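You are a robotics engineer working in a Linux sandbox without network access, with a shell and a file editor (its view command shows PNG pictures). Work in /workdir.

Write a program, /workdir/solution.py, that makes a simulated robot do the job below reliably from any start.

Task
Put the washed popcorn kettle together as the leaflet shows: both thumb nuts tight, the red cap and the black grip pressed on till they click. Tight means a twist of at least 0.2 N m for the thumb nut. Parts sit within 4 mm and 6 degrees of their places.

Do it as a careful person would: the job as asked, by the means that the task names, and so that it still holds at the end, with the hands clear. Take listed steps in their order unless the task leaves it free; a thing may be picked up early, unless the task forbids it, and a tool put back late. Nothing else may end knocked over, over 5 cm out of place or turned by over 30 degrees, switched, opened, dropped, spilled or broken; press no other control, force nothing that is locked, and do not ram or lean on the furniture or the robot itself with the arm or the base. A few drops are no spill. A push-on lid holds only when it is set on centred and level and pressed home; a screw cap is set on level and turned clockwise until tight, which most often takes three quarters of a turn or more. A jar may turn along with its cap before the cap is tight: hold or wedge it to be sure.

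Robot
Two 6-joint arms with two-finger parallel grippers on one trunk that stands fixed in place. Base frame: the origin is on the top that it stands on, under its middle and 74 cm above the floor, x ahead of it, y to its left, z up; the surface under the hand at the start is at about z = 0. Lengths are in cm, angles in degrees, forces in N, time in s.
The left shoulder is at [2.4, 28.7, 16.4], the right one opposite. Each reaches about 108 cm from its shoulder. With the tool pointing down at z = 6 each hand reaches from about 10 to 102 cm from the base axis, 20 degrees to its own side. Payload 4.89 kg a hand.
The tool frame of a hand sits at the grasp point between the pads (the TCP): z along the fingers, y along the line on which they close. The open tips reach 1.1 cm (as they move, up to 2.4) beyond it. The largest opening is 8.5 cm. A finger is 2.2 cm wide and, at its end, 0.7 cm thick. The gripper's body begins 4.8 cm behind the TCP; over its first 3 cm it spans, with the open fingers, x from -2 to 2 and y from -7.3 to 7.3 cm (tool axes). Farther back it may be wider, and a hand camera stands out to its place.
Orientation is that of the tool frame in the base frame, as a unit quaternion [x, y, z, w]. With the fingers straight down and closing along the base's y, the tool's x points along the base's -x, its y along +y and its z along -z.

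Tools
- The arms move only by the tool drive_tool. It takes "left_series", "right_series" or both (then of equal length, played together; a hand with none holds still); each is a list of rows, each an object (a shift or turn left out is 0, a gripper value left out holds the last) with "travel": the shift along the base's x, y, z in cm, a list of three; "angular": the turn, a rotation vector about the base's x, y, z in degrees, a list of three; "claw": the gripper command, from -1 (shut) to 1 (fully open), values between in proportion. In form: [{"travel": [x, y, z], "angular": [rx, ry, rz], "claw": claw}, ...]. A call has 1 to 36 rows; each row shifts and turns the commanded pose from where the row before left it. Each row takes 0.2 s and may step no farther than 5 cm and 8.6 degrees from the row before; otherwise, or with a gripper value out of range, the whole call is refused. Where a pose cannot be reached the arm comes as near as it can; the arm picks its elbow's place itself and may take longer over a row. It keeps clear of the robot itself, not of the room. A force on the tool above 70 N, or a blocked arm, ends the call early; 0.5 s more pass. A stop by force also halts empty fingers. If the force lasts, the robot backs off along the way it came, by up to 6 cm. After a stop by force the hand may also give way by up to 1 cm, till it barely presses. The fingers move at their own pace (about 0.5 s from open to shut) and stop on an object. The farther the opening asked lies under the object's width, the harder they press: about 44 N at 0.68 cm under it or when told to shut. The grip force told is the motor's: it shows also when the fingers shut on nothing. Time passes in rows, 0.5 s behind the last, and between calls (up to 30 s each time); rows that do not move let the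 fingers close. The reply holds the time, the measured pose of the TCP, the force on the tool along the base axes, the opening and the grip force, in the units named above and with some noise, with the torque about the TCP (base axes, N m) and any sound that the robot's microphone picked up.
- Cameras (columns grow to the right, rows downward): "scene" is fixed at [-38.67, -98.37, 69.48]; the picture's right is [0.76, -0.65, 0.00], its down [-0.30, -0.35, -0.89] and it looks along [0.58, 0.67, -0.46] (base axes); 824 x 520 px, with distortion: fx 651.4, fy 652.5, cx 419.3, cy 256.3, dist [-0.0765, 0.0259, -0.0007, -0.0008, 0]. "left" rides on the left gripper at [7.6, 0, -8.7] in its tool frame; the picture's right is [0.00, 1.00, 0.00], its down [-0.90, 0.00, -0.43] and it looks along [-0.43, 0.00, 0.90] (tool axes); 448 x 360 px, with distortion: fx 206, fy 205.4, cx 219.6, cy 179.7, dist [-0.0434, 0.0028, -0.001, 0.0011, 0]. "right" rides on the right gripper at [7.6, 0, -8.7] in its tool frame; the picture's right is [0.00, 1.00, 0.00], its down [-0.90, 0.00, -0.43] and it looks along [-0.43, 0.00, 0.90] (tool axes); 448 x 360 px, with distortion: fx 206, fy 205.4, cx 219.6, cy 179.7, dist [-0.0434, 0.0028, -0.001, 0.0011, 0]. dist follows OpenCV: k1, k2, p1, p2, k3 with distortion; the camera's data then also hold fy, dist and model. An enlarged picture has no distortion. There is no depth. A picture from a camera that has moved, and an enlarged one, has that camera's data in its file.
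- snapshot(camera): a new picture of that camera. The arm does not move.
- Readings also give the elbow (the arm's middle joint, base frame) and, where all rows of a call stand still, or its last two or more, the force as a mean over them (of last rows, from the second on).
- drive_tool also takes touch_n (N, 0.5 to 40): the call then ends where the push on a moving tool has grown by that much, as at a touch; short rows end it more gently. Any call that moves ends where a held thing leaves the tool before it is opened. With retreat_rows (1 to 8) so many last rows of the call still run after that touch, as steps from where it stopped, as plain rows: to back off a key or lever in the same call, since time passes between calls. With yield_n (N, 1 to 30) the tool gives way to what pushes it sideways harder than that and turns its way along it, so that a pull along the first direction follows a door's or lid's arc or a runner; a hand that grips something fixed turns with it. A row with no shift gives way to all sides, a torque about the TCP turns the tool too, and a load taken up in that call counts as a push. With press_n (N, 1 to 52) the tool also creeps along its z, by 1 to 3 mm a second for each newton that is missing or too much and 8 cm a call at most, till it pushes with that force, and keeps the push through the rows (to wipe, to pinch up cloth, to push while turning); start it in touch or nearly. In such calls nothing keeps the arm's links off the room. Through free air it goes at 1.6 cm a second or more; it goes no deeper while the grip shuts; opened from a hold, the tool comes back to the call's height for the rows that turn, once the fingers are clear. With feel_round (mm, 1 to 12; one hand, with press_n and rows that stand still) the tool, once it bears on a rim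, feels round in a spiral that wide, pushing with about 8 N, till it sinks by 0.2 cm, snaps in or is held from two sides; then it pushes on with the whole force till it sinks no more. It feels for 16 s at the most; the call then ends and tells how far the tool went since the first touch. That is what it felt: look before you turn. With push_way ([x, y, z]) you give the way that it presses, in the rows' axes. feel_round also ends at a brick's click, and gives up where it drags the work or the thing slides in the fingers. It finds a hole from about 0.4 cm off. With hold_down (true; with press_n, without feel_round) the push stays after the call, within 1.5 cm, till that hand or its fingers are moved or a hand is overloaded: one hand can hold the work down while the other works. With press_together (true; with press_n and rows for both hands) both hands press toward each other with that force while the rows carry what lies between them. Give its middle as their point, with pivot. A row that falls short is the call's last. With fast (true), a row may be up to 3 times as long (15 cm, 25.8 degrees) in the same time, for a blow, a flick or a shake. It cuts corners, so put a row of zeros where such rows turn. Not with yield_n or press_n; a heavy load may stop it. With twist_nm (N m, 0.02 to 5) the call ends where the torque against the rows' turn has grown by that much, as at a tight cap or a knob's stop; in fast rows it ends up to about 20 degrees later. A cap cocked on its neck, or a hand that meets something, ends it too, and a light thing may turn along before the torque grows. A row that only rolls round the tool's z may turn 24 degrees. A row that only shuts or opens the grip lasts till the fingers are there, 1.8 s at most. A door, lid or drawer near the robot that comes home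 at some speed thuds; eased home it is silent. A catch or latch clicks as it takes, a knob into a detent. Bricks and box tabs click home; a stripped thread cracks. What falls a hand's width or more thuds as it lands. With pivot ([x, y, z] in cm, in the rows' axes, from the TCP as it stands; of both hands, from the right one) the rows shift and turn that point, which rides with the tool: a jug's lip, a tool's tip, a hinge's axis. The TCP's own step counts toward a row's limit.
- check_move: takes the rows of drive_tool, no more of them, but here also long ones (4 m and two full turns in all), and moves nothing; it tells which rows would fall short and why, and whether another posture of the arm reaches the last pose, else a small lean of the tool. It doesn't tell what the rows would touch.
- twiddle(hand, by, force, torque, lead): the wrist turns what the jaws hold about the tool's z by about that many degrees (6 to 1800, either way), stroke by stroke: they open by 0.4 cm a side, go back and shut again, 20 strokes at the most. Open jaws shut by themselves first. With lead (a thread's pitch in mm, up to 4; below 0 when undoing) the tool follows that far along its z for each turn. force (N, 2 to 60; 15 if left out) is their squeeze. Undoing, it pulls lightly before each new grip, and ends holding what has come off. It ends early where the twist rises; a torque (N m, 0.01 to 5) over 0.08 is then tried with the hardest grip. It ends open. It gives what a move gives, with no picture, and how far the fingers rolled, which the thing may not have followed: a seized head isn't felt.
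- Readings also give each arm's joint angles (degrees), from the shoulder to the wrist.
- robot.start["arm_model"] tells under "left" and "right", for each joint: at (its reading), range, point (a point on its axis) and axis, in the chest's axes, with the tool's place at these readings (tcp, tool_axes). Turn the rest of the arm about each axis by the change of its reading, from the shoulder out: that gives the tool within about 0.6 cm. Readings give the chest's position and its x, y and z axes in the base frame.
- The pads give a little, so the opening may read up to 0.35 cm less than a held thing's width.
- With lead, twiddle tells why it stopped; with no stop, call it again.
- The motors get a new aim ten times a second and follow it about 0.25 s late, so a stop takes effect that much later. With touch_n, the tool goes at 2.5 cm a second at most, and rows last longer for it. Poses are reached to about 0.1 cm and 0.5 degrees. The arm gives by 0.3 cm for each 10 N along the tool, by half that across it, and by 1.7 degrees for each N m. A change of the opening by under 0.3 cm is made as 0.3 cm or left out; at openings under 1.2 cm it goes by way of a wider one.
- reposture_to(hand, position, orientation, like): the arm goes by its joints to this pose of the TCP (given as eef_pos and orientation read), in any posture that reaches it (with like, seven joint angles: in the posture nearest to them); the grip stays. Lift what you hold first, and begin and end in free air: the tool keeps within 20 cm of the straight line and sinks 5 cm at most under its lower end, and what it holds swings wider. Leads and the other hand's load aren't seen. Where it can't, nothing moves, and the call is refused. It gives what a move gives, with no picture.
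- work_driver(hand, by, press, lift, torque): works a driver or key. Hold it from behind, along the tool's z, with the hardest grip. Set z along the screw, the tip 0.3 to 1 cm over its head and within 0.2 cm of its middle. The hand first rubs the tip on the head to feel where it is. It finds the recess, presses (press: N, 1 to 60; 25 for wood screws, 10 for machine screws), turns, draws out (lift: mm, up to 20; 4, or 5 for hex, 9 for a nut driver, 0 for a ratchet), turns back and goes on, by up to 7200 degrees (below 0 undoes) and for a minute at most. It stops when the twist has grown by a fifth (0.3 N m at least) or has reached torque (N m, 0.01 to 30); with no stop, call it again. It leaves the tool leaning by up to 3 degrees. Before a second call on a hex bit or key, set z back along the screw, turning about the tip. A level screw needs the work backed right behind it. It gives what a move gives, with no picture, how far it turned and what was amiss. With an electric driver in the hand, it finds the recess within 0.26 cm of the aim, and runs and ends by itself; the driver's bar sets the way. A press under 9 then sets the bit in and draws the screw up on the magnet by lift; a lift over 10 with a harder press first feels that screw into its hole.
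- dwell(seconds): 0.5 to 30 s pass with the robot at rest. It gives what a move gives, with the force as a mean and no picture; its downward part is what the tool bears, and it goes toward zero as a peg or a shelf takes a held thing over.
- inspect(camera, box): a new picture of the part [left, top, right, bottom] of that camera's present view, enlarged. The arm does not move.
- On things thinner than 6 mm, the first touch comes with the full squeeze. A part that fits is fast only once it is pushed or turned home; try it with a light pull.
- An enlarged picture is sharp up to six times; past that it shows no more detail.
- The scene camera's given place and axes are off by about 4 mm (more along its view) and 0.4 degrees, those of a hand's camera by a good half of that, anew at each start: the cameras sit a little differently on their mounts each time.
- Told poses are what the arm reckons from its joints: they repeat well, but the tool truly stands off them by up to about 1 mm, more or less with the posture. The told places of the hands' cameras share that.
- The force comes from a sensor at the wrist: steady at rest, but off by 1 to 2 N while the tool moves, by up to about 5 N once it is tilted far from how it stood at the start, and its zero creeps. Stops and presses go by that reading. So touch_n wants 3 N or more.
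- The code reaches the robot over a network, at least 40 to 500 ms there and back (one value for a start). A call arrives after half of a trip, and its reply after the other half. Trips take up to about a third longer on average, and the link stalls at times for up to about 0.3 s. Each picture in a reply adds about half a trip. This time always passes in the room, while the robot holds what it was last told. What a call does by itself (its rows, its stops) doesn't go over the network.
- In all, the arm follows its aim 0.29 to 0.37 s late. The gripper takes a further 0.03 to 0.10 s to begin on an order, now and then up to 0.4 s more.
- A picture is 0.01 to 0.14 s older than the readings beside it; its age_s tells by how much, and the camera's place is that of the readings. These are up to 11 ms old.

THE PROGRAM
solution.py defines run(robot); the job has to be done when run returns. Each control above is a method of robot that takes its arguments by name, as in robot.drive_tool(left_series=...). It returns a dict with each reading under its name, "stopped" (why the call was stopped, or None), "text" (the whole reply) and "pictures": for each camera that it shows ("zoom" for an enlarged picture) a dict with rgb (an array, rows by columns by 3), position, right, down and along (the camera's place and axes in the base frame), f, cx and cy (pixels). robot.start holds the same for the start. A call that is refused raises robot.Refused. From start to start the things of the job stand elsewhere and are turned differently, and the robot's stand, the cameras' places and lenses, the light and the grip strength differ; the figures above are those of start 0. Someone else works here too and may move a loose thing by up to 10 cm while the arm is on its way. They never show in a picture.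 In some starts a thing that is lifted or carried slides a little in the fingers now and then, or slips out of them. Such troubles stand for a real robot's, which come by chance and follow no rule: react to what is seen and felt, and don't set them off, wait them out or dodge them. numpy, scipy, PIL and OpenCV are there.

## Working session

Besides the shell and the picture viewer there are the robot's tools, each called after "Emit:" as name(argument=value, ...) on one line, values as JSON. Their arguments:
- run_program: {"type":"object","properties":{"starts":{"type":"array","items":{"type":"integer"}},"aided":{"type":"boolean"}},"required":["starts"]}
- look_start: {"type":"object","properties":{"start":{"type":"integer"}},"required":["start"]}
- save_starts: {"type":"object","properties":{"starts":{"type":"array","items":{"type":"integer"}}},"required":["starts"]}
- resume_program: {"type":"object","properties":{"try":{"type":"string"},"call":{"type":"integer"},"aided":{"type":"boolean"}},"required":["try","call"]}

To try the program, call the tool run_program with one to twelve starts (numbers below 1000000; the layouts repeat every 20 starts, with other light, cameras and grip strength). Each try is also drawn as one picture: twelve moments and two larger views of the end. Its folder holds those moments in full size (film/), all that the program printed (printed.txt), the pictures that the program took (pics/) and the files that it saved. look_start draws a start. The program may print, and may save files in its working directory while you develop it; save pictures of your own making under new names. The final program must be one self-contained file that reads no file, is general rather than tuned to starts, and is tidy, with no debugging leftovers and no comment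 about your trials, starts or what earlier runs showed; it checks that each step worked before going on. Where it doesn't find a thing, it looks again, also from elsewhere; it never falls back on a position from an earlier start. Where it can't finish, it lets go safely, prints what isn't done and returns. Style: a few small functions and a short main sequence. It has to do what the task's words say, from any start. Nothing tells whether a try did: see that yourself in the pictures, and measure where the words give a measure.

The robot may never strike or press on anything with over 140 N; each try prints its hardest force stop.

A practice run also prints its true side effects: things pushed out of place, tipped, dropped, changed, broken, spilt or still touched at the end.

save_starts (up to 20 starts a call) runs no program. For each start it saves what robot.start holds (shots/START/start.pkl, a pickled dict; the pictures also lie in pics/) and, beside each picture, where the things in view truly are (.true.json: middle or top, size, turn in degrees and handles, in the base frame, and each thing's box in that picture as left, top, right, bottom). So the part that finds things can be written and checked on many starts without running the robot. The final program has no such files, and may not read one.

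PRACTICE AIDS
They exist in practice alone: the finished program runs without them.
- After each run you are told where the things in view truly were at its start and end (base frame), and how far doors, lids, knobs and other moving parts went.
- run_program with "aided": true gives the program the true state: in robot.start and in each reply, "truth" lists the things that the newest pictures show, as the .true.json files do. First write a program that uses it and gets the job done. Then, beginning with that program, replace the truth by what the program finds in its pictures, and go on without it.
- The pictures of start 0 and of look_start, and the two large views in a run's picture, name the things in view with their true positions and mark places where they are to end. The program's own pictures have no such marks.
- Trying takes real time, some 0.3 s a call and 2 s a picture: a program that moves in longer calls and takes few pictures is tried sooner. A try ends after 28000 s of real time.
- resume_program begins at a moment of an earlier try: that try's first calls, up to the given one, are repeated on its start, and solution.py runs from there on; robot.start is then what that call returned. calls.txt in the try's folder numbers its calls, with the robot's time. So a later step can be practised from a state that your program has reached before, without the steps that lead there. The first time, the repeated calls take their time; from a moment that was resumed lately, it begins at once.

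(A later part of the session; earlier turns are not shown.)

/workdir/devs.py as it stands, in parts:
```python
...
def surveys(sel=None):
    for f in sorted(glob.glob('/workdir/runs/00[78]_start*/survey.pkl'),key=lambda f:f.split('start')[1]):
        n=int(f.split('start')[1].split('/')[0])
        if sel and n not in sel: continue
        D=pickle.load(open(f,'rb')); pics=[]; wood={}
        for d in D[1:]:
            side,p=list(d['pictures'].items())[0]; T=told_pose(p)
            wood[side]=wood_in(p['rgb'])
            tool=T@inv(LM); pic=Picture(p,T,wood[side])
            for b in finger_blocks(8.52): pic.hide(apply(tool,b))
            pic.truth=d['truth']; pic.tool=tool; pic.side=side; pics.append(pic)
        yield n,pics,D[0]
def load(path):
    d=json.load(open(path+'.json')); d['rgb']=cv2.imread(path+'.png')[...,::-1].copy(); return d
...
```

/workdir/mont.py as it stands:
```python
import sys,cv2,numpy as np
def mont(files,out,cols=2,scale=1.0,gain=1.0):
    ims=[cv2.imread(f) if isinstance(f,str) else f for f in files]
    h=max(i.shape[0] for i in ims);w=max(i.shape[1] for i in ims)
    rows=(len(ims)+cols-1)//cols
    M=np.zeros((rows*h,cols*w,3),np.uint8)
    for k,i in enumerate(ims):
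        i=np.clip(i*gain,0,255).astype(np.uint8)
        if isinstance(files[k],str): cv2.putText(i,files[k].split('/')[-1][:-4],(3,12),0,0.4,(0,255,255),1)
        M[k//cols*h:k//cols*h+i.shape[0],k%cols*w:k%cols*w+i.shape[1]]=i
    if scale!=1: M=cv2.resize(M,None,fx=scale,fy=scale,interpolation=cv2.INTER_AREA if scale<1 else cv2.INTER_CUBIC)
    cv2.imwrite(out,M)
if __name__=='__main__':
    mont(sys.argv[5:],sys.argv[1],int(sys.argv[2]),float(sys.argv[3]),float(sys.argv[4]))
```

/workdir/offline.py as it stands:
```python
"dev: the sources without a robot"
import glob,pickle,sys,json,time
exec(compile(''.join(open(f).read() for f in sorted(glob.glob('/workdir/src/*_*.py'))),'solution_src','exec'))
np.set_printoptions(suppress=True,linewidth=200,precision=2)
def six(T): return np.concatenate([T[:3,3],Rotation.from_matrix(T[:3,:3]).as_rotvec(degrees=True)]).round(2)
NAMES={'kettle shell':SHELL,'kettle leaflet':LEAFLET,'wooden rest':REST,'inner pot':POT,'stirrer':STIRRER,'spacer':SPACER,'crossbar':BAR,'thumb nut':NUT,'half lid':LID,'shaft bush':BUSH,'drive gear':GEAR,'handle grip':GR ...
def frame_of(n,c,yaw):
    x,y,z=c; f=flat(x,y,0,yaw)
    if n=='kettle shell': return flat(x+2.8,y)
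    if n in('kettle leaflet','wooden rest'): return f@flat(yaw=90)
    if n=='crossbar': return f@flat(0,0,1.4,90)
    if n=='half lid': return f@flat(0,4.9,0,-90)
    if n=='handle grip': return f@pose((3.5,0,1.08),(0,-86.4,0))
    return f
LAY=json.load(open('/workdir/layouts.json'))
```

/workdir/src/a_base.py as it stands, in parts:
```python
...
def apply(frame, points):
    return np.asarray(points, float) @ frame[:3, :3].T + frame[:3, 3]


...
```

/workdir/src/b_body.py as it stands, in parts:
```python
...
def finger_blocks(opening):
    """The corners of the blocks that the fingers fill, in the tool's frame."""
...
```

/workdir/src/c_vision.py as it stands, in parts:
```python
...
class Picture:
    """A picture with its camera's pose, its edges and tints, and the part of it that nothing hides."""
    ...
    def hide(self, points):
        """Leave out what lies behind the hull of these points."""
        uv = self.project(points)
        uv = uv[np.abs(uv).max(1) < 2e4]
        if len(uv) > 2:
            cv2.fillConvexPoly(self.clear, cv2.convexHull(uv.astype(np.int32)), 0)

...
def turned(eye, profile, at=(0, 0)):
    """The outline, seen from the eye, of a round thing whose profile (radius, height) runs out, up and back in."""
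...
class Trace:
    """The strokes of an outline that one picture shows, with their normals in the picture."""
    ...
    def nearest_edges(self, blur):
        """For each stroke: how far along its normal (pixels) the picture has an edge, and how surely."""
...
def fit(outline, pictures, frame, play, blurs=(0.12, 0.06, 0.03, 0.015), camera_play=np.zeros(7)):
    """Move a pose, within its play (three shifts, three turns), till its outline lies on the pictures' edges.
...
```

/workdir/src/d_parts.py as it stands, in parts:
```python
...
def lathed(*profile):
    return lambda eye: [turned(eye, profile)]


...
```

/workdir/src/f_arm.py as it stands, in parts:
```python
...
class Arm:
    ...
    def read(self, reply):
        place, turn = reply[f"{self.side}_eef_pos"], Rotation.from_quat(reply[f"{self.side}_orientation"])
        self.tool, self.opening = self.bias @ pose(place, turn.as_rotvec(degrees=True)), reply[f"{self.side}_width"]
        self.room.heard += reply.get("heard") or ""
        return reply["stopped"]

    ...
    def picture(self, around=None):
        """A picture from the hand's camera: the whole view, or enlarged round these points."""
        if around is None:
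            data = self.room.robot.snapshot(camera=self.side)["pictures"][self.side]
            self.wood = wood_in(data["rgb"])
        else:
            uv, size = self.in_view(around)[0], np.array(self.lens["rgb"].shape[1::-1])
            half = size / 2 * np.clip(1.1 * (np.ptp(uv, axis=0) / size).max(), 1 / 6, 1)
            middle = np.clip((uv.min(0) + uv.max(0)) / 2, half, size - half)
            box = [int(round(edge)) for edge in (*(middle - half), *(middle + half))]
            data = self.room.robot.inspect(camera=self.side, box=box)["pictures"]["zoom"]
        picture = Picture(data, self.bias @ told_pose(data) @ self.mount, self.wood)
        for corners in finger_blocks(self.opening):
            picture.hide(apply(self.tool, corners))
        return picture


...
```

```bash
cd /workdir; cat > devr.py <<'E'
"dev: recorded fits of a run"
exec(open('/workdir/devs.py').read())
KINDS={k.name:k for k in list(globals().values()) if isinstance(k,Kind)}
def recs(run):
    run='/workdir/runs/'+run
    calls=[int(l.split()[0]) for l in open(run+'/calls.txt') if l.split()[0].isdigit() and l.split()[-1] in('snapshot','inspect')]
    files=sorted([f for f in glob.glob(run+'/pics/*.png') if '/000_' not in f],key=lambda f:int(f.split('/')[-1].split('_')[0]))
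    M=dict(zip(calls[-len(files):],files)); R=pickle.load(open(run+'/recs.pkl','rb'))
    off=0 if R[0]['n'] in M else min(M)-R[0]['n']
    for r in R: r['file']=M[r['n']+off][:-4]; r['run']=run.split('/')[-1]
    return R
def pic(r):
    p=Picture(load(r['file']),r['cam'],r['wood'])
    for b in finger_blocks(r['opening']): p.hide(apply(r['tool'],b))
    return p
def overlay(p,outline,frame,text='',gain=None,s=1):
    im=p.data['rgb'].astype(np.float32); im=(255*np.clip(im/(gain or max(np.percentile(im,99),40)),0,1)**.7).astype(np.uint8); im=cv2.resize(im,None,fx=s,fy=s).copy()
    if frame is not None:
        t=Trace(p,outline,frame)
        if len(t.points):
            w,sure=t.nearest_edges(max(.015*t.scale,1.2))
            for uv,k in zip(t.uv,sure): cv2.circle(im,tuple(np.round((uv+.5)*s-.5).astype(int)),1,(0,255,0) if k>.3 else (255,0,0),-1)
    cv2.putText(im,text,(3,14),0,.45,(255,255,0)); return im
def sheet(ims,cols=4,out='/tmp/m.png'):
    ims=ims+[np.zeros_like(ims[0])]*(-len(ims)%cols)
    cv2.imwrite(out,np.vstack([np.hstack(ims[i:i+cols]) for i in range(0,len(ims),cols)])[...,::-1])
def show(rs,cols=4): sheet([overlay(pic(r),KINDS[r['kind']].outline,r['frame'],'%s %d %s %.2f'%(r['run'],r['n'],r['tag'],r['found'])) for r in rs],cols)
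E
cat > /tmp/t6.py <<'E'
exec(open('/workdir/devr.py').read())
A={s:recs('024_start%d'%s) for s in (64,65,66)}
g=lambda s,n:[r for r in A[s] if r['n']==n][0]
show([g(64,395),g(65,268),g(66,276),g(66,280),g(64,635),g(64,643),g(64,661),g(64,697),g(64,576),g(64,630),g(64,153),g(64,229)])
E
python3 /tmp/t6.py
```

```text
(no output)
```

View /tmp/m.png

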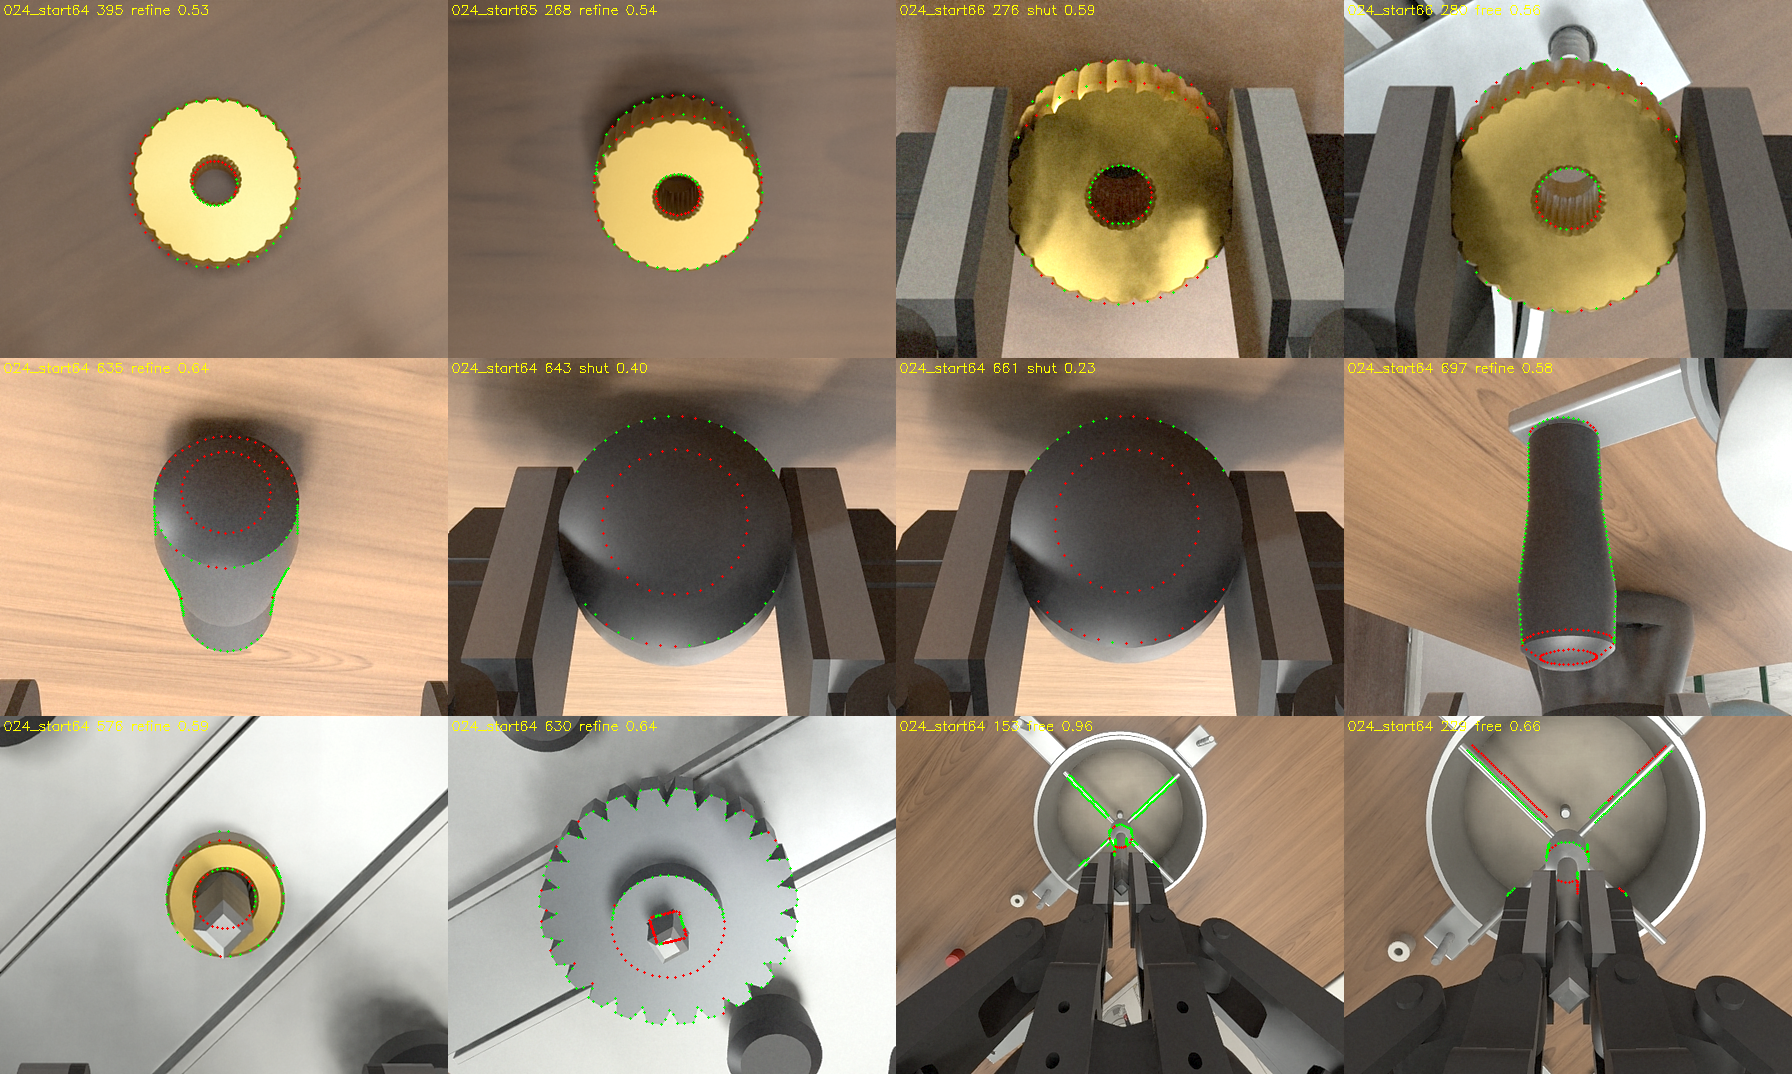

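```bash
cd /workdir; grep -h calib runs/024_start6[456]/printed.txt; cat > /tmp/t7.py <<'E'
exec(open('/workdir/devr.py').read())
R=[r for s in (64,65,66) for r in recs('024_start%d'%s) if r['kind']=='thumb nut' and r['found']>.5 and r['frame'][2,2]>.9 and r['frame'][2,3]<1 and r['tag']!='free' and r.get('reach',0)<1]
P=[pic(r) for r in R]; print(len(R))
def ev(p,last=0.015):
    Rr,h,z0,z1=p; ol=lathed((0,z0),(Rr,z0),(Rr,z1),(h,z1))
    return np.array([fit(ol,[q],r['frame'],(.3,.3,0,0,0,0),(.06,.03,last))[1] for q,r in zip(P,R)])
p=np.array([1.29,.34,.6,1.5]); best=ev(p).mean(); print(p,ev(p),ev(p,.025))
for it in range(3):
    for i,s in enumerate((.015,.015,.05,.05)):
        for d in (1,-1):
            while True:
                q=p.copy(); q[i]+=d*s; v=ev(q).mean()
                if v>best+1e-3: p,best=q,v
                else: break
print(p.round(3).tolist(),ev(p),ev(p,.025))
Rr,h,z0,z1=p; ol=lathed((0,z0),(Rr,z0),(Rr,z1),(h,z1))
ims=[overlay(q,ol,fit(ol,[q],r['frame'],(.3,.3,0,0,0,0),(.06,.03,.015))[0]) for q,r in zip(P,R)][:11]
r=[r for r in recs('024_start65') if r['n']==342][2]
ims.append(overlay(pic(r),lambda e:[turned(e,[(0,z0),(Rr,z0),(Rr,z1),(h,z1)]),turned(e,[(h,0),(.6,0),(.6,z0)])],r['frame'],s=3)[360:720,448:896].copy())
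sheet(ims)
E
python3 /tmp/t7.py
```

```text
 39   50   calib 0.97 [35.07 -7.05  0.01  0.    0.   -0.23]
 65   94   calib 0.98 [35.04 -7.07  0.01  0.    0.   -0.26]
 39   39   calib 0.97 [30.04 -2.01 -0.01  0.    0.    0.02]
 65   72   calib 0.98 [30.04 -1.98 -0.01  0.    0.   -0.08]
 39   40   calib 0.96 [35.03 -6.94  0.01  0.    0.   -0.01]
 65   71   calib 0.96 [35.07 -6.98  0.01  0.    0.   -0.27]
14
[1.29 0.34 0.6  1.5 ] [0.77 0.77 0.51 0.57 0.73 0.53 0.57 0.77 0.61 0.69 0.7  0.59 0.66 0.78] [0.86 0.9  0.66 0.68 0.82 0.61 0.64 0.9  0.75 0.87 0.92 0.76 0.74 0.87]
[1.275, 0.34, 0.6, 1.5] [0.8  0.79 0.61 0.62 0.76 0.62 0.63 0.81 0.6  0.68 0.77 0.66 0.72 0.81] [0.92 0.93 0.78 0.77 0.84 0.67 0.68 0.89 0.77 0.84 0.85 0.78 0.81 0.87]Traceback (most recent call last):
  File "/tmp/t7.py", line 20, in <module>
    sheet(ims)
    ~~~~~^^^^^
  File "<string>", line 26, in sheet
    return _nx.concatenate(arrs, 1, dtype=dtype, casting=casting)
           ~~~~~~~~~~~~~~~^^^^^^^^^^^^^^^^^^^^^^^^^^^^^^^^^^^^^^^
ValueError: all the input array dimensions except for the concatenation axis must match exactly, but along dimension 0, the array at index 0 has size 358 and the array at index 3 has size 360
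```

View /tmp/m.png

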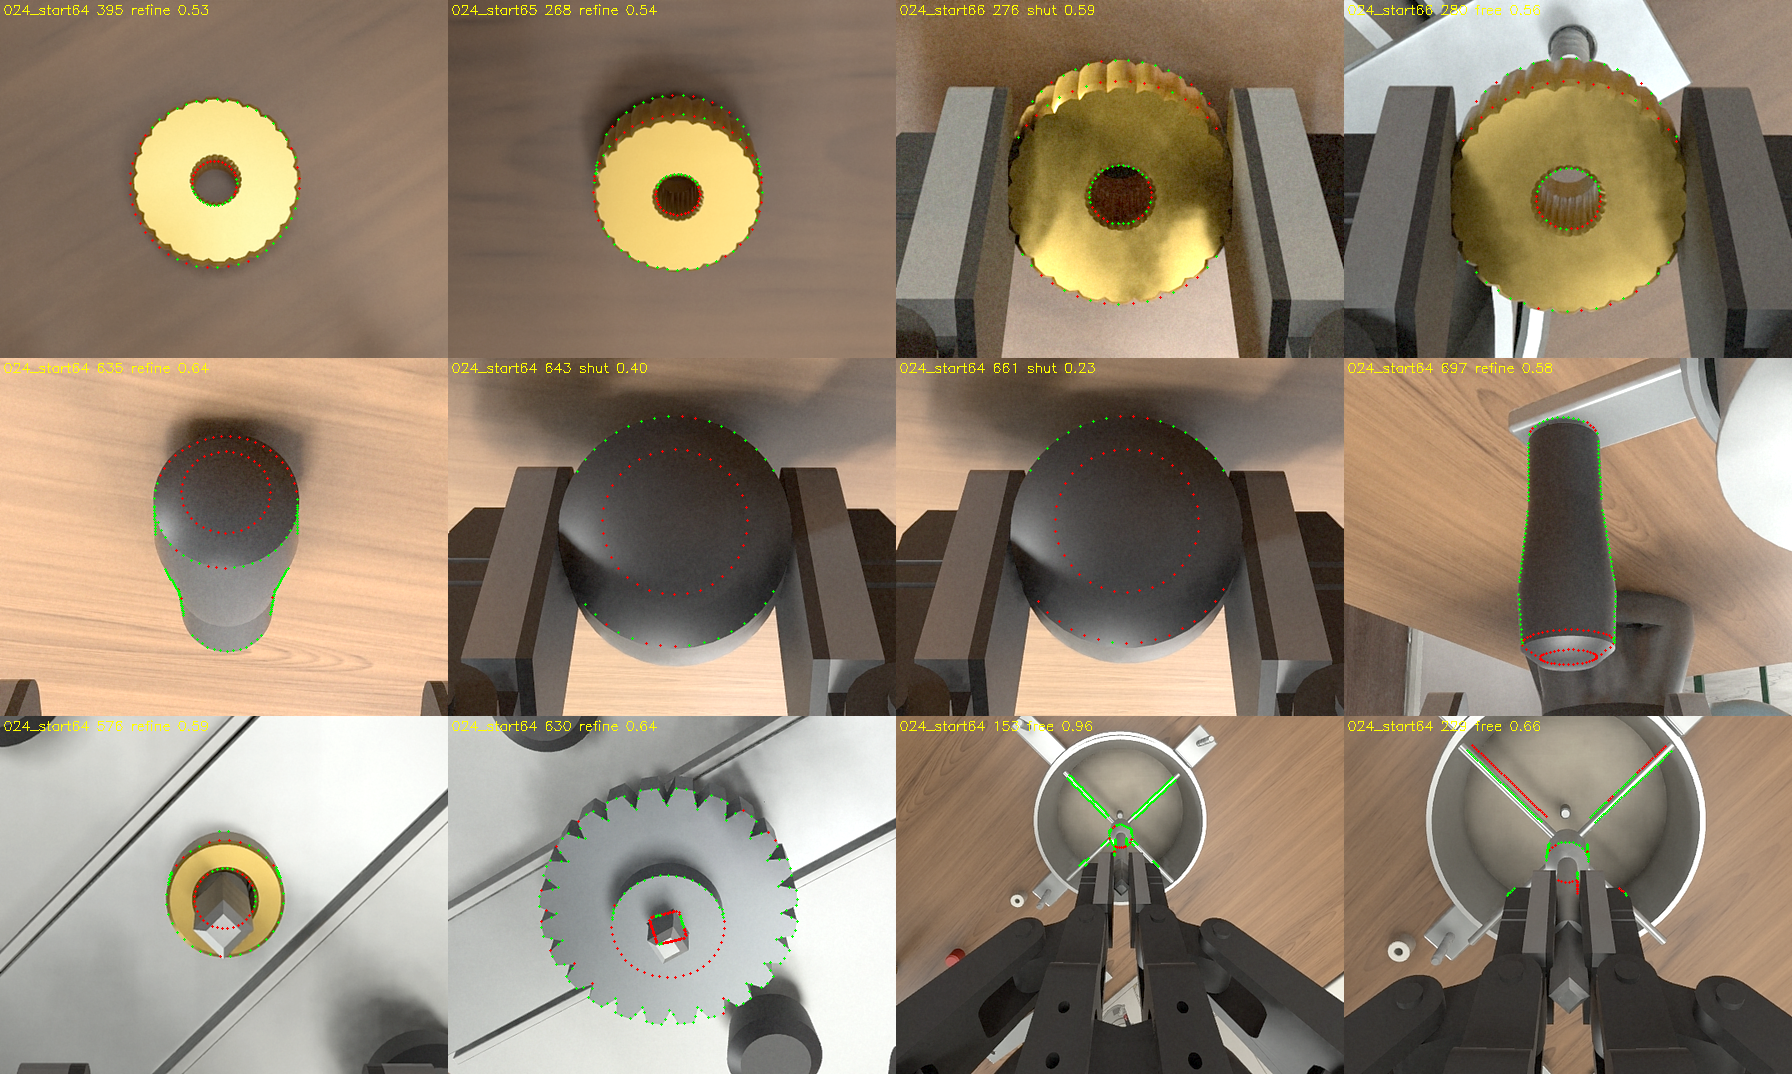

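```bash
cd /workdir && wc -l src/*.py && cat src/a_base.py src/b_body.py src/c_vision.py
```

```text
   83 src/a_base.py
   83 src/b_body.py
  201 src/c_vision.py
  143 src/d_parts.py
   75 src/e_finding.py
  211 src/f_arm.py
  138 src/g_looking.py
  186 src/h_hands.py
  144 src/i_steps.py
 1264 total
from contextlib import suppress
from dataclasses import dataclass
from itertools import islice

import cv2
import numpy as np
from numpy.linalg import inv, norm
from scipy.sparse.csgraph import dijkstra
from scipy.spatial import cKDTree
from scipy.spatial.transform import Rotation

UP = np.array([0.0, 0.0, 1.0])
STILL = (np.zeros(3), np.zeros(3))


class Trouble(Exception):
    """A step did not work out."""


class NoWay(Trouble):
    """An arm can't get somewhere; it has not moved."""


# ---------------------------------------------------------------- poses (4 x 4, cm and degrees)

def pose(place=(0, 0, 0), turn=(0, 0, 0)):
    result = np.eye(4)
    result[:3, :3] = Rotation.from_rotvec(turn, degrees=True).as_matrix()
    result[:3, 3] = place
    return result


def flat(x=0.0, y=0.0, z=0.0, yaw=0.0):
    return pose((x, y, z), (0, 0, yaw))


def pointing(place, yaw=0.0, tilt=0.0):
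    """A tool pose with the fingers down; a positive tilt raises the camera's side of the hand."""
    return flat(*place, yaw) @ pose(turn=(0, 180 + tilt, 0))


def shifted(frame, shift):
    return pose(shift) @ frame


def raised(frame, height):
    return flat(z=height) @ frame


def backed(tool, distance):
    return tool @ flat(z=-distance)


def apply(frame, points):
    return np.asarray(points, float) @ frame[:3, :3].T + frame[:3, 3]


def yaw_of(frame):
    return np.degrees(np.arctan2(frame[1, 0], frame[0, 0]))


def tilt_of(frame):
    return np.degrees(np.arccos(np.clip(frame[2, 2], -1, 1)))


def wrap(angle, period=360):
    return (angle + period / 2) % period - period / 2


def step_between(a, b):
    """The shift and the turn, along the base's axes, that take pose a to pose b."""
    return b[:3, 3] - a[:3, 3], Rotation.from_matrix(b[:3, :3] @ a[:3, :3].T).as_rotvec(degrees=True)


def stepped(frame, shift, turn):
    """The pose after a shift and a turn about its own origin, both along the base's axes."""
    return pose(frame[:3, 3] + shift, turn) @ pose(-frame[:3, 3]) @ frame


def apart(a, b):
    return norm(a[:2, 3] - b[:2, 3])


# ---------------------------------------------------------------- the right arm's build (the left is its mirror image)

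SHOULDER = np.array([6.0, -42.0, 16.4])
UPPER_ARM, FOREARM, OFFSET, WRIST, HAND = 42.5, 39.25, 13.4, 10.0, 24.2
JOINT_RANGE = np.array([[-165, -90, 8, -62, 12, -171], [165, 107, 161, 269, 166, 171]])
JOINT_STEP = np.array([1.5, 1.5, 2, 3, 3, 4])       # turns that move the hand by about equal amounts
FULL_OPENING = 8.52


def dot(a, b):
    return (a * b).sum(-1, keepdims=True)


def joints_for(tools):
    """The joint angles for each tool pose; NaN where it is out of reach."""
    x, z, wrist = tools[:, :3, 0], tools[:, :3, 2], tools[:, :3, 3] - HAND * tools[:, :3, 2] - SHOULDER
    with np.errstate(invalid="ignore"):
        pan = np.arctan2(wrist[:, 1:2], wrist[:, :1]) - np.arcsin(OFFSET / norm(wrist[:, :2], axis=1, keepdims=True))
        ahead = np.hstack([np.cos(pan), np.sin(pan), 0 * pan])
        dip = np.arctan2(-dot(z, ahead), -z[:, 2:])
        link = np.cos(dip) * ahead - np.sin(dip) * UP
        out, high = dot(wrist - WRIST * link, ahead), (wrist - WRIST * link)[:, 2:]
        elbow = np.arccos((out ** 2 + high ** 2 - UPPER_ARM ** 2 - FOREARM ** 2) / (2 * UPPER_ARM * FOREARM))
        lift = np.arctan2(out, high) - np.arctan2(FOREARM * np.sin(elbow), UPPER_ARM + FOREARM * np.cos(elbow))
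        swing, roll = np.arccos(dot(z, np.cross(UP, ahead))), np.arctan2(-dot(x, np.cross(z, link)), -dot(x, link))
        middle = JOINT_RANGE.mean(0)
        joints = wrap(np.degrees(np.hstack([pan, lift, elbow, lift + elbow - dip, swing, roll])) - middle) + middle
        joints[~((joints > JOINT_RANGE[0]) & (joints < JOINT_RANGE[1])).all(1)] = np.nan
    return joints


def linkage(joints):
    """For each posture: the tool's pose, and the arm as balls (x, y, z, radius): upper arm, forearm and wrist."""
    pan, lift, elbow, bend, swing, roll = np.radians(joints).T[..., None]
    ahead = np.hstack([np.cos(pan), np.sin(pan), 0 * pan])
    side, dip = np.cross(UP, ahead), lift + elbow - bend
    a = SHOULDER + 0 * ahead
    b = a + UPPER_ARM * (np.sin(lift) * ahead + np.cos(lift) * UP)
    c = b + FOREARM * (np.sin(lift + elbow) * ahead + np.cos(lift + elbow) * UP)
    link = np.cos(dip) * ahead - np.sin(dip) * UP
    d = c + OFFSET * side + WRIST * link
    z = np.cos(swing) * side - np.sin(swing) * (np.sin(dip) * ahead + np.cos(dip) * UP)
    x = -np.cos(roll) * link - np.sin(roll) * np.cross(z, link)
    tools = np.tile(np.eye(4), (len(joints), 1, 1))
    tools[:, :3] = np.stack([x, np.cross(z, x), z, d + HAND * z], -1)
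    links = [[(a - 16 * UP, a - 14 * UP, 7.5, 2), (a - 10 * UP, a + 2 * UP, 6, 4), (a + 8 * side, a + 15.8 * side, 6, 3),
              (a + 13.8 * side, b + 13.8 * side, 5, 10)],
             [(b + 2.7 * side, b + 14.7 * side, 5.5, 3), (b + 0.7 * side, c + 0.7 * side, 4, 9)],
             [(c, c + 12.7 * side, 4.2, 4), (d - 6 * link, d + link, 4.2, 3), (d - 2 * z, d + 7 * z, 4.2, 3)]]
    balls = [np.concatenate([np.insert(np.linspace(p, q, n, axis=1), 3, radius, axis=2) for p, q, radius, n in group], 1)
             for group in links]
    return tools, balls


def fingertip(opening):
    """How far the fingertips reach beyond the tool point."""
    return np.sqrt(5.75 ** 2 - (opening / 2 - 0.56) ** 2) - 3.3


def hand_balls(opening):
    """The hand as balls in the tool's frame, each with the free space that it should keep."""
    half, tip = opening / 2, fingertip(opening)
    finger = [(x, half + out, tip - back, radius, 0.3) for x in (-0.6, 0.6)
              for out, back, radius in ((0.4, 0.45, 0.5), (0.45, 1.4, 0.55), (0.6, 2.4, 0.7))]
    finger += [(0, half + 1.0, tip - 3.7, 1.4, 0.5), (0, half + 1.9, tip - 5.2, 1.5, 0.8), (0, half / 2 + 3.6, -7.5, 1.8, 1)]
    body = [(0, 0, -9, 4, 1.5), (0, 0, -13, 4, 1.5), (8.3, 0, -9.9, 2, 1.5), (5.5, 0, -11.5, 1.8, 1.5), (-4.1, 0, -10.2, 2.6, 1.5)]
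    return np.vstack([finger, np.multiply(finger, (1, -1, 1, 1, 1)), body])


def gap_between(balls, others):
    """For each ball of each posture: the distance to the nearest of the other balls."""
    return (norm(balls[:, :, None, :3] - others[:, None, :, :3], axis=-1) - others[:, None, :, 3]).min(2) - balls[..., 3]


def finger_blocks(opening):
    """The corners of the blocks that the fingers fill, in the tool's frame."""
    half, tip = opening / 2, fingertip(opening)
    spans = [((-1.2, 1.2), (half - 0.08, half + 0.95), (tip - 4, tip - 0.15)),
             ((-1.45, 1.45), (half + 0.5, half + 1.7), (tip - 6, tip - 2.2)),
             ((-2.05, 2.05), (half + 0.1, half + 3.3), (-7.5, tip - 4.2)), ((-2.1, 2.1), (0, 4), (-7.5, -4.7))]
    return [np.array([(x, side * y, z) for x in xs for y in ys for z in zs]) for xs, ys, zs in spans for side in (1, -1)]




# ---------------------------------------------------------------- pictures

WOOD, GREY, BRASS, RED = range(4)


def ramp(value, zero, one):
    return np.clip((value - zero) / (one - zero), 0, 1)


def chroma_of(rgb):
    """For each pixel: how warm its colour is (red over blue), and how much it leans to green."""
    r, g, b = np.log(cv2.GaussianBlur(rgb.astype(np.float32), (0, 0), 0.6) + 4).transpose(2, 0, 1)
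    return np.dstack([r - b, 2 * g - r - b])


def wood_in(rgb):
    """The chroma of the warmer part of a picture of the table."""
    chroma = chroma_of(rgb[:len(rgb) // 2]).reshape(-1, 2)
    return np.median(chroma[chroma[:, 0] > np.percentile(chroma[:, 0], 95) - 0.25], 0)


def tints_of(chroma):
    """From the chroma less the table's: how much each pixel looks like wood, a colourless thing, brass and red plastic."""
    warmth, green = chroma[..., 0], chroma[..., 1]
    brass, red = ramp(green, 0.1, 0.24) * ramp(warmth, -0.6, -0.4), ramp(green, -0.2, -0.4)
    grey = ramp(warmth, -0.22, -0.45) * (1 - brass - red)
    return np.dstack([1 - grey - brass - red, grey, brass, red]).astype(np.float32)


def sample(image, uv):
    count = uv.size // 2
    table = np.zeros((count // 256 + 1, 256, 2), np.float32)
    table.reshape(-1, 2)[:count] = np.clip(uv.reshape(-1, 2), -9, 9999)
    values = cv2.remap(image, table, None, cv2.INTER_LINEAR).reshape(-1, *image.shape[2:])
    return values[:count].reshape(uv.shape[:-1] + image.shape[2:])


def told_pose(camera):
    return np.vstack([np.column_stack([camera[key] for key in ("right", "down", "along", "position")]), (0, 0, 0, 1)])


class Picture:
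    """A picture with its camera's pose, its edges and tints, and the part of it that nothing hides."""

    def __init__(self, data, camera, wood):
        self.data, self.pose = data, camera
        smooth = cv2.GaussianBlur(data["rgb"].astype(np.float32), (0, 0), 1.0)
        gx, gy = (cv2.Sobel(smooth, cv2.CV_32F, dx, 1 - dx, scale=1 / 8) for dx in (1, 0))
        gx, gy = (np.dstack([g.mean(2), 1.5 * (g[..., 0] - g[..., 2]), g[..., 0] - g[..., 1]]) for g in (gx, gy))
        edges = np.dstack([(gx * gx - gy * gy).sum(2), 2 * (gx * gy).sum(2), (gx * gx + gy * gy).sum(2)])
        self.edges = edges / max(np.median(edges[..., 2]), 0.2)     # in units of the grain
        self.chroma = chroma_of(data["rgb"]) - wood
        self.tints = tints_of(self.chroma)
        self.clear = np.ones(smooth.shape[:2], np.float32)

    def hide(self, points):
        """Leave out what lies behind the hull of these points."""
        uv = self.project(points)
        uv = uv[np.abs(uv).max(1) < 2e4]
        if len(uv) > 2:
            cv2.fillConvexPoly(self.clear, cv2.convexHull(uv.astype(np.int32)), 0)

    def project(self, points, nudge=np.eye(4)):
        local = apply(inv(self.pose @ nudge), points)
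        x, y = (local[..., i] / np.maximum(local[..., 2], 1e-3) for i in (0, 1))
        data = self.data
        if "dist" in data:
            k1, k2, p1, p2, k3 = data["dist"]
            r = np.minimum(x * x + y * y, 4)
            x, y = x * k + 2 * p1 * x * y + p2 * (r + 2 * x * x), y * k + p1 * (r + 2 * y * y) + 2 * p2 * x * y
        return np.stack([data["cx"] + data["f"] * x, data["cy"] + data.get("fy", data["f"]) * y], -1)

    def tint_at(self, tint, points, unseen):
        uv = self.project(points)
        shown = sample(self.clear, uv)
        return sample(self.tints, uv)[..., tint] * shown + unseen * (1 - shown)

    def pixels_per_cm(self, point):
        return self.data["f"] / max(apply(inv(self.pose), point)[2], 1.0)


# ---------------------------------------------------------------- outlines (lists of short strokes) and fitting them

def ring(radius, z, at=(0, 0), span=(0, 360)):
    angle = np.radians(np.linspace(*span, int(np.clip(radius * 40, 36, 90)), endpoint=False))
    out = np.column_stack([np.cos(angle), np.sin(angle), 0 * angle])
    points = np.array([*at, z]) + radius * out
    return np.stack([points, points + 0.01 * np.cross(UP, out)], 1)


def line(start, end, spacing=0.15):
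    start, way = np.array(start, float), np.subtract(end, start)
    points = start + np.linspace(0.08, 0.92, int(np.clip(norm(way) / spacing, 4, 40)))[:, None] * way
    return np.stack([points, points + 0.01 * way / norm(way)], 1)


def loop(corners, spacing=0.15):
    return np.vstack([line(a, b, spacing) for a, b in zip(corners, np.roll(corners, 1, 0))])


def turned(eye, profile, at=(0, 0)):
    """The outline, seen from the eye, of a round thing whose profile (radius, height) runs out, up and back in."""
    profile, sight = np.array(profile, float), eye[:2] - at
    faces = np.diff(profile, axis=0)[:, ::-1] * (1, -1)
    faces /= norm(faces, axis=1, keepdims=True)
    strokes = [np.zeros((0, 2, 3))]
    for i, (radius, z) in enumerate(profile):
        beside = faces[max(i - 1, 0):i + 1]
        sharp = beside[0] @ beside[1] < 0.85 if len(beside) == 2 else beside[0, 0] == 0
        if radius and sharp:
            rim = ring(radius, z, at)
            across = (rim[:, 0, :2] - at) @ sight / radius - radius
            strokes.append(rim[(beside[:, :1] * across + beside[:, 1:] * (eye[2] - z) > 0.1 * norm(eye - (*at, z))).any(0)])
    for (out, up), low, high in zip(faces, profile, profile[1:]):
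        graze = (low[0] - up / max(out, 1e-6) * (eye[2] - low[1])) / max(norm(sight), 1e-6)
        if abs(graze) < 0.95 and high[1] - low[1] > 0.3 and norm(sight) > 0.15 * abs(eye[2] - high[1]):
            for angle in np.arctan2(sight[1], sight[0]) + np.arccos(graze) * np.array([1, -1]):
                strokes.append(line(*[(at[0] + r * np.cos(angle), at[1] + r * np.sin(angle), z) for r, z in (low, high)]))
    return np.vstack(strokes)


class Trace:
    """The strokes of an outline that one picture shows, with their normals in the picture."""

    def __init__(self, picture, outline, frame):
        strokes = np.vstack(outline(apply(inv(frame), picture.pose[:3, 3])))
        uv = picture.project(apply(frame, strokes))
        shown = sample(picture.clear, uv[:, 0]) > 0.99
        along = uv[shown, 1] - uv[shown, 0]
        self.picture, self.points, self.uv = picture, strokes[shown, 0], uv[shown, 0]
        self.normal = along[:, ::-1] * [1, -1] / np.maximum(norm(along, axis=1, keepdims=True), 1e-9)
        self.scale = picture.pixels_per_cm(apply(frame, self.points.mean(0))) if shown.any() else 1.0

    def offset(self, frame, nudge=np.eye(4)):
        return ((self.picture.project(apply(frame, self.points), nudge) - self.uv) * self.normal).sum(1)

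    def across(self, edges, uv):
        """How much more the colour changes across each stroke than along it, at that stroke's row of pixels."""
        edges, (nx, ny) = sample(edges, uv), self.normal.T[..., None]
        return np.maximum((nx * nx - ny * ny) * edges[..., 0] + 2 * nx * ny * edges[..., 1], 0)

    def nearest_edges(self, blur):
        """For each stroke: how far along its normal (pixels) the picture has an edge, and how surely."""
        steps = np.arange(-np.ceil(3 * blur) - 1, np.ceil(3 * blur) + 2)
        strength = np.sqrt(self.across(self.picture.edges, self.uv[:, None] + steps[:, None] * self.normal[:, None]))
        before, here, after = strength[:, :-2], strength[:, 1:-1], strength[:, 2:]
        peak = (here > before) & (here >= after)
        where = steps[1:-1] + peak * 0.5 * (after - before) / np.maximum(2 * here - before - after, 1e-6)
        weight = peak * here ** 4 / (here ** 4 + 36) * np.exp(-0.5 * (where / blur) ** 2)
        return (weight ** 2 * where).sum(1) / ((weight ** 2).sum(1) + 1e-9), weight.max(1)


def slide(outline, picture, frames, reach, step, axes=((1, 0, 0), (0, 1, 0))):
    """Of these poses, each shifted within reach along two axes, the one that lays the outline best on the edges."""
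    marks = np.arange(-reach, reach + step / 2, step)
    shifts = np.stack(np.meshgrid(marks, marks), -1).reshape(-1, 2) @ np.array(axes, float)
    traces = [Trace(picture, outline, frame) for frame in frames]
    edges = cv2.GaussianBlur(picture.edges / (picture.edges[..., 2:] + 8), (0, 0), max(0.35 * step * traces[0].scale, 0.3))
    support = np.array([trace.across(edges, picture.project(apply(frame, trace.points)[:, None] + shifts)).sum(0)
                        / (len(trace.points) + 20) for frame, trace in zip(frames, traces)])
    frame, shift = np.unravel_index(support.argmax(), support.shape)
    return shifted(frames[frame], shifts[shift])


def lens_change(values):
    """A camera's correction: three shifts, three turns and a change of focal length in per cent."""
    return pose(values[:3], values[3:6]) @ np.diag([1, 1, 1 + values[6] / 100, 1])


def fit(outline, pictures, frame, play, blurs=(0.12, 0.06, 0.03, 0.015), camera_play=np.zeros(7)):
    """Move a pose, within its play (three shifts, three turns), till its outline lies on the pictures' edges.

    With camera_play the pictures' camera is corrected too. Returns the pose and the share of the outline found.
    """
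    play = np.concatenate([play, camera_play]).astype(float)
    free = np.flatnonzero(play)
    moved, found = np.zeros(13), 0.0
    for blur in np.repeat(blurs, 3):
        traces = [trace for trace in (Trace(picture, outline, frame) for picture in pictures) if len(trace.points) > 3]
        if not traces:
            return frame, 0.0
        matrix, target, sure = np.diag(play[free] ** -2), -moved[free] * play[free] ** -2, []
        nudges = [(stepped(frame, p[:3], p[3:6]), lens_change(p[6:])) for p in np.eye(13)[free] * 0.01]
        for trace in traces:
            width = max(blur * trace.scale, 1.2)
            where, weight = trace.nearest_edges(width)
            slope = np.column_stack([trace.offset(*nudged) / 0.01 for nudged in nudges])
            matrix += (slope.T * weight) @ slope / (2 * width) ** 2
            target += (slope.T * weight) @ where / (2 * width) ** 2
            sure.append(weight)
        step = np.zeros(13)
        step[free] = np.linalg.solve(matrix, target)
        moved += step
        frame = stepped(frame, step[:3], step[3:6])
        for picture in pictures:
            picture.pose = picture.pose @ lens_change(step[6:])
        found = np.mean(np.concatenate(sure) > 0.3)
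    return frame, found
```

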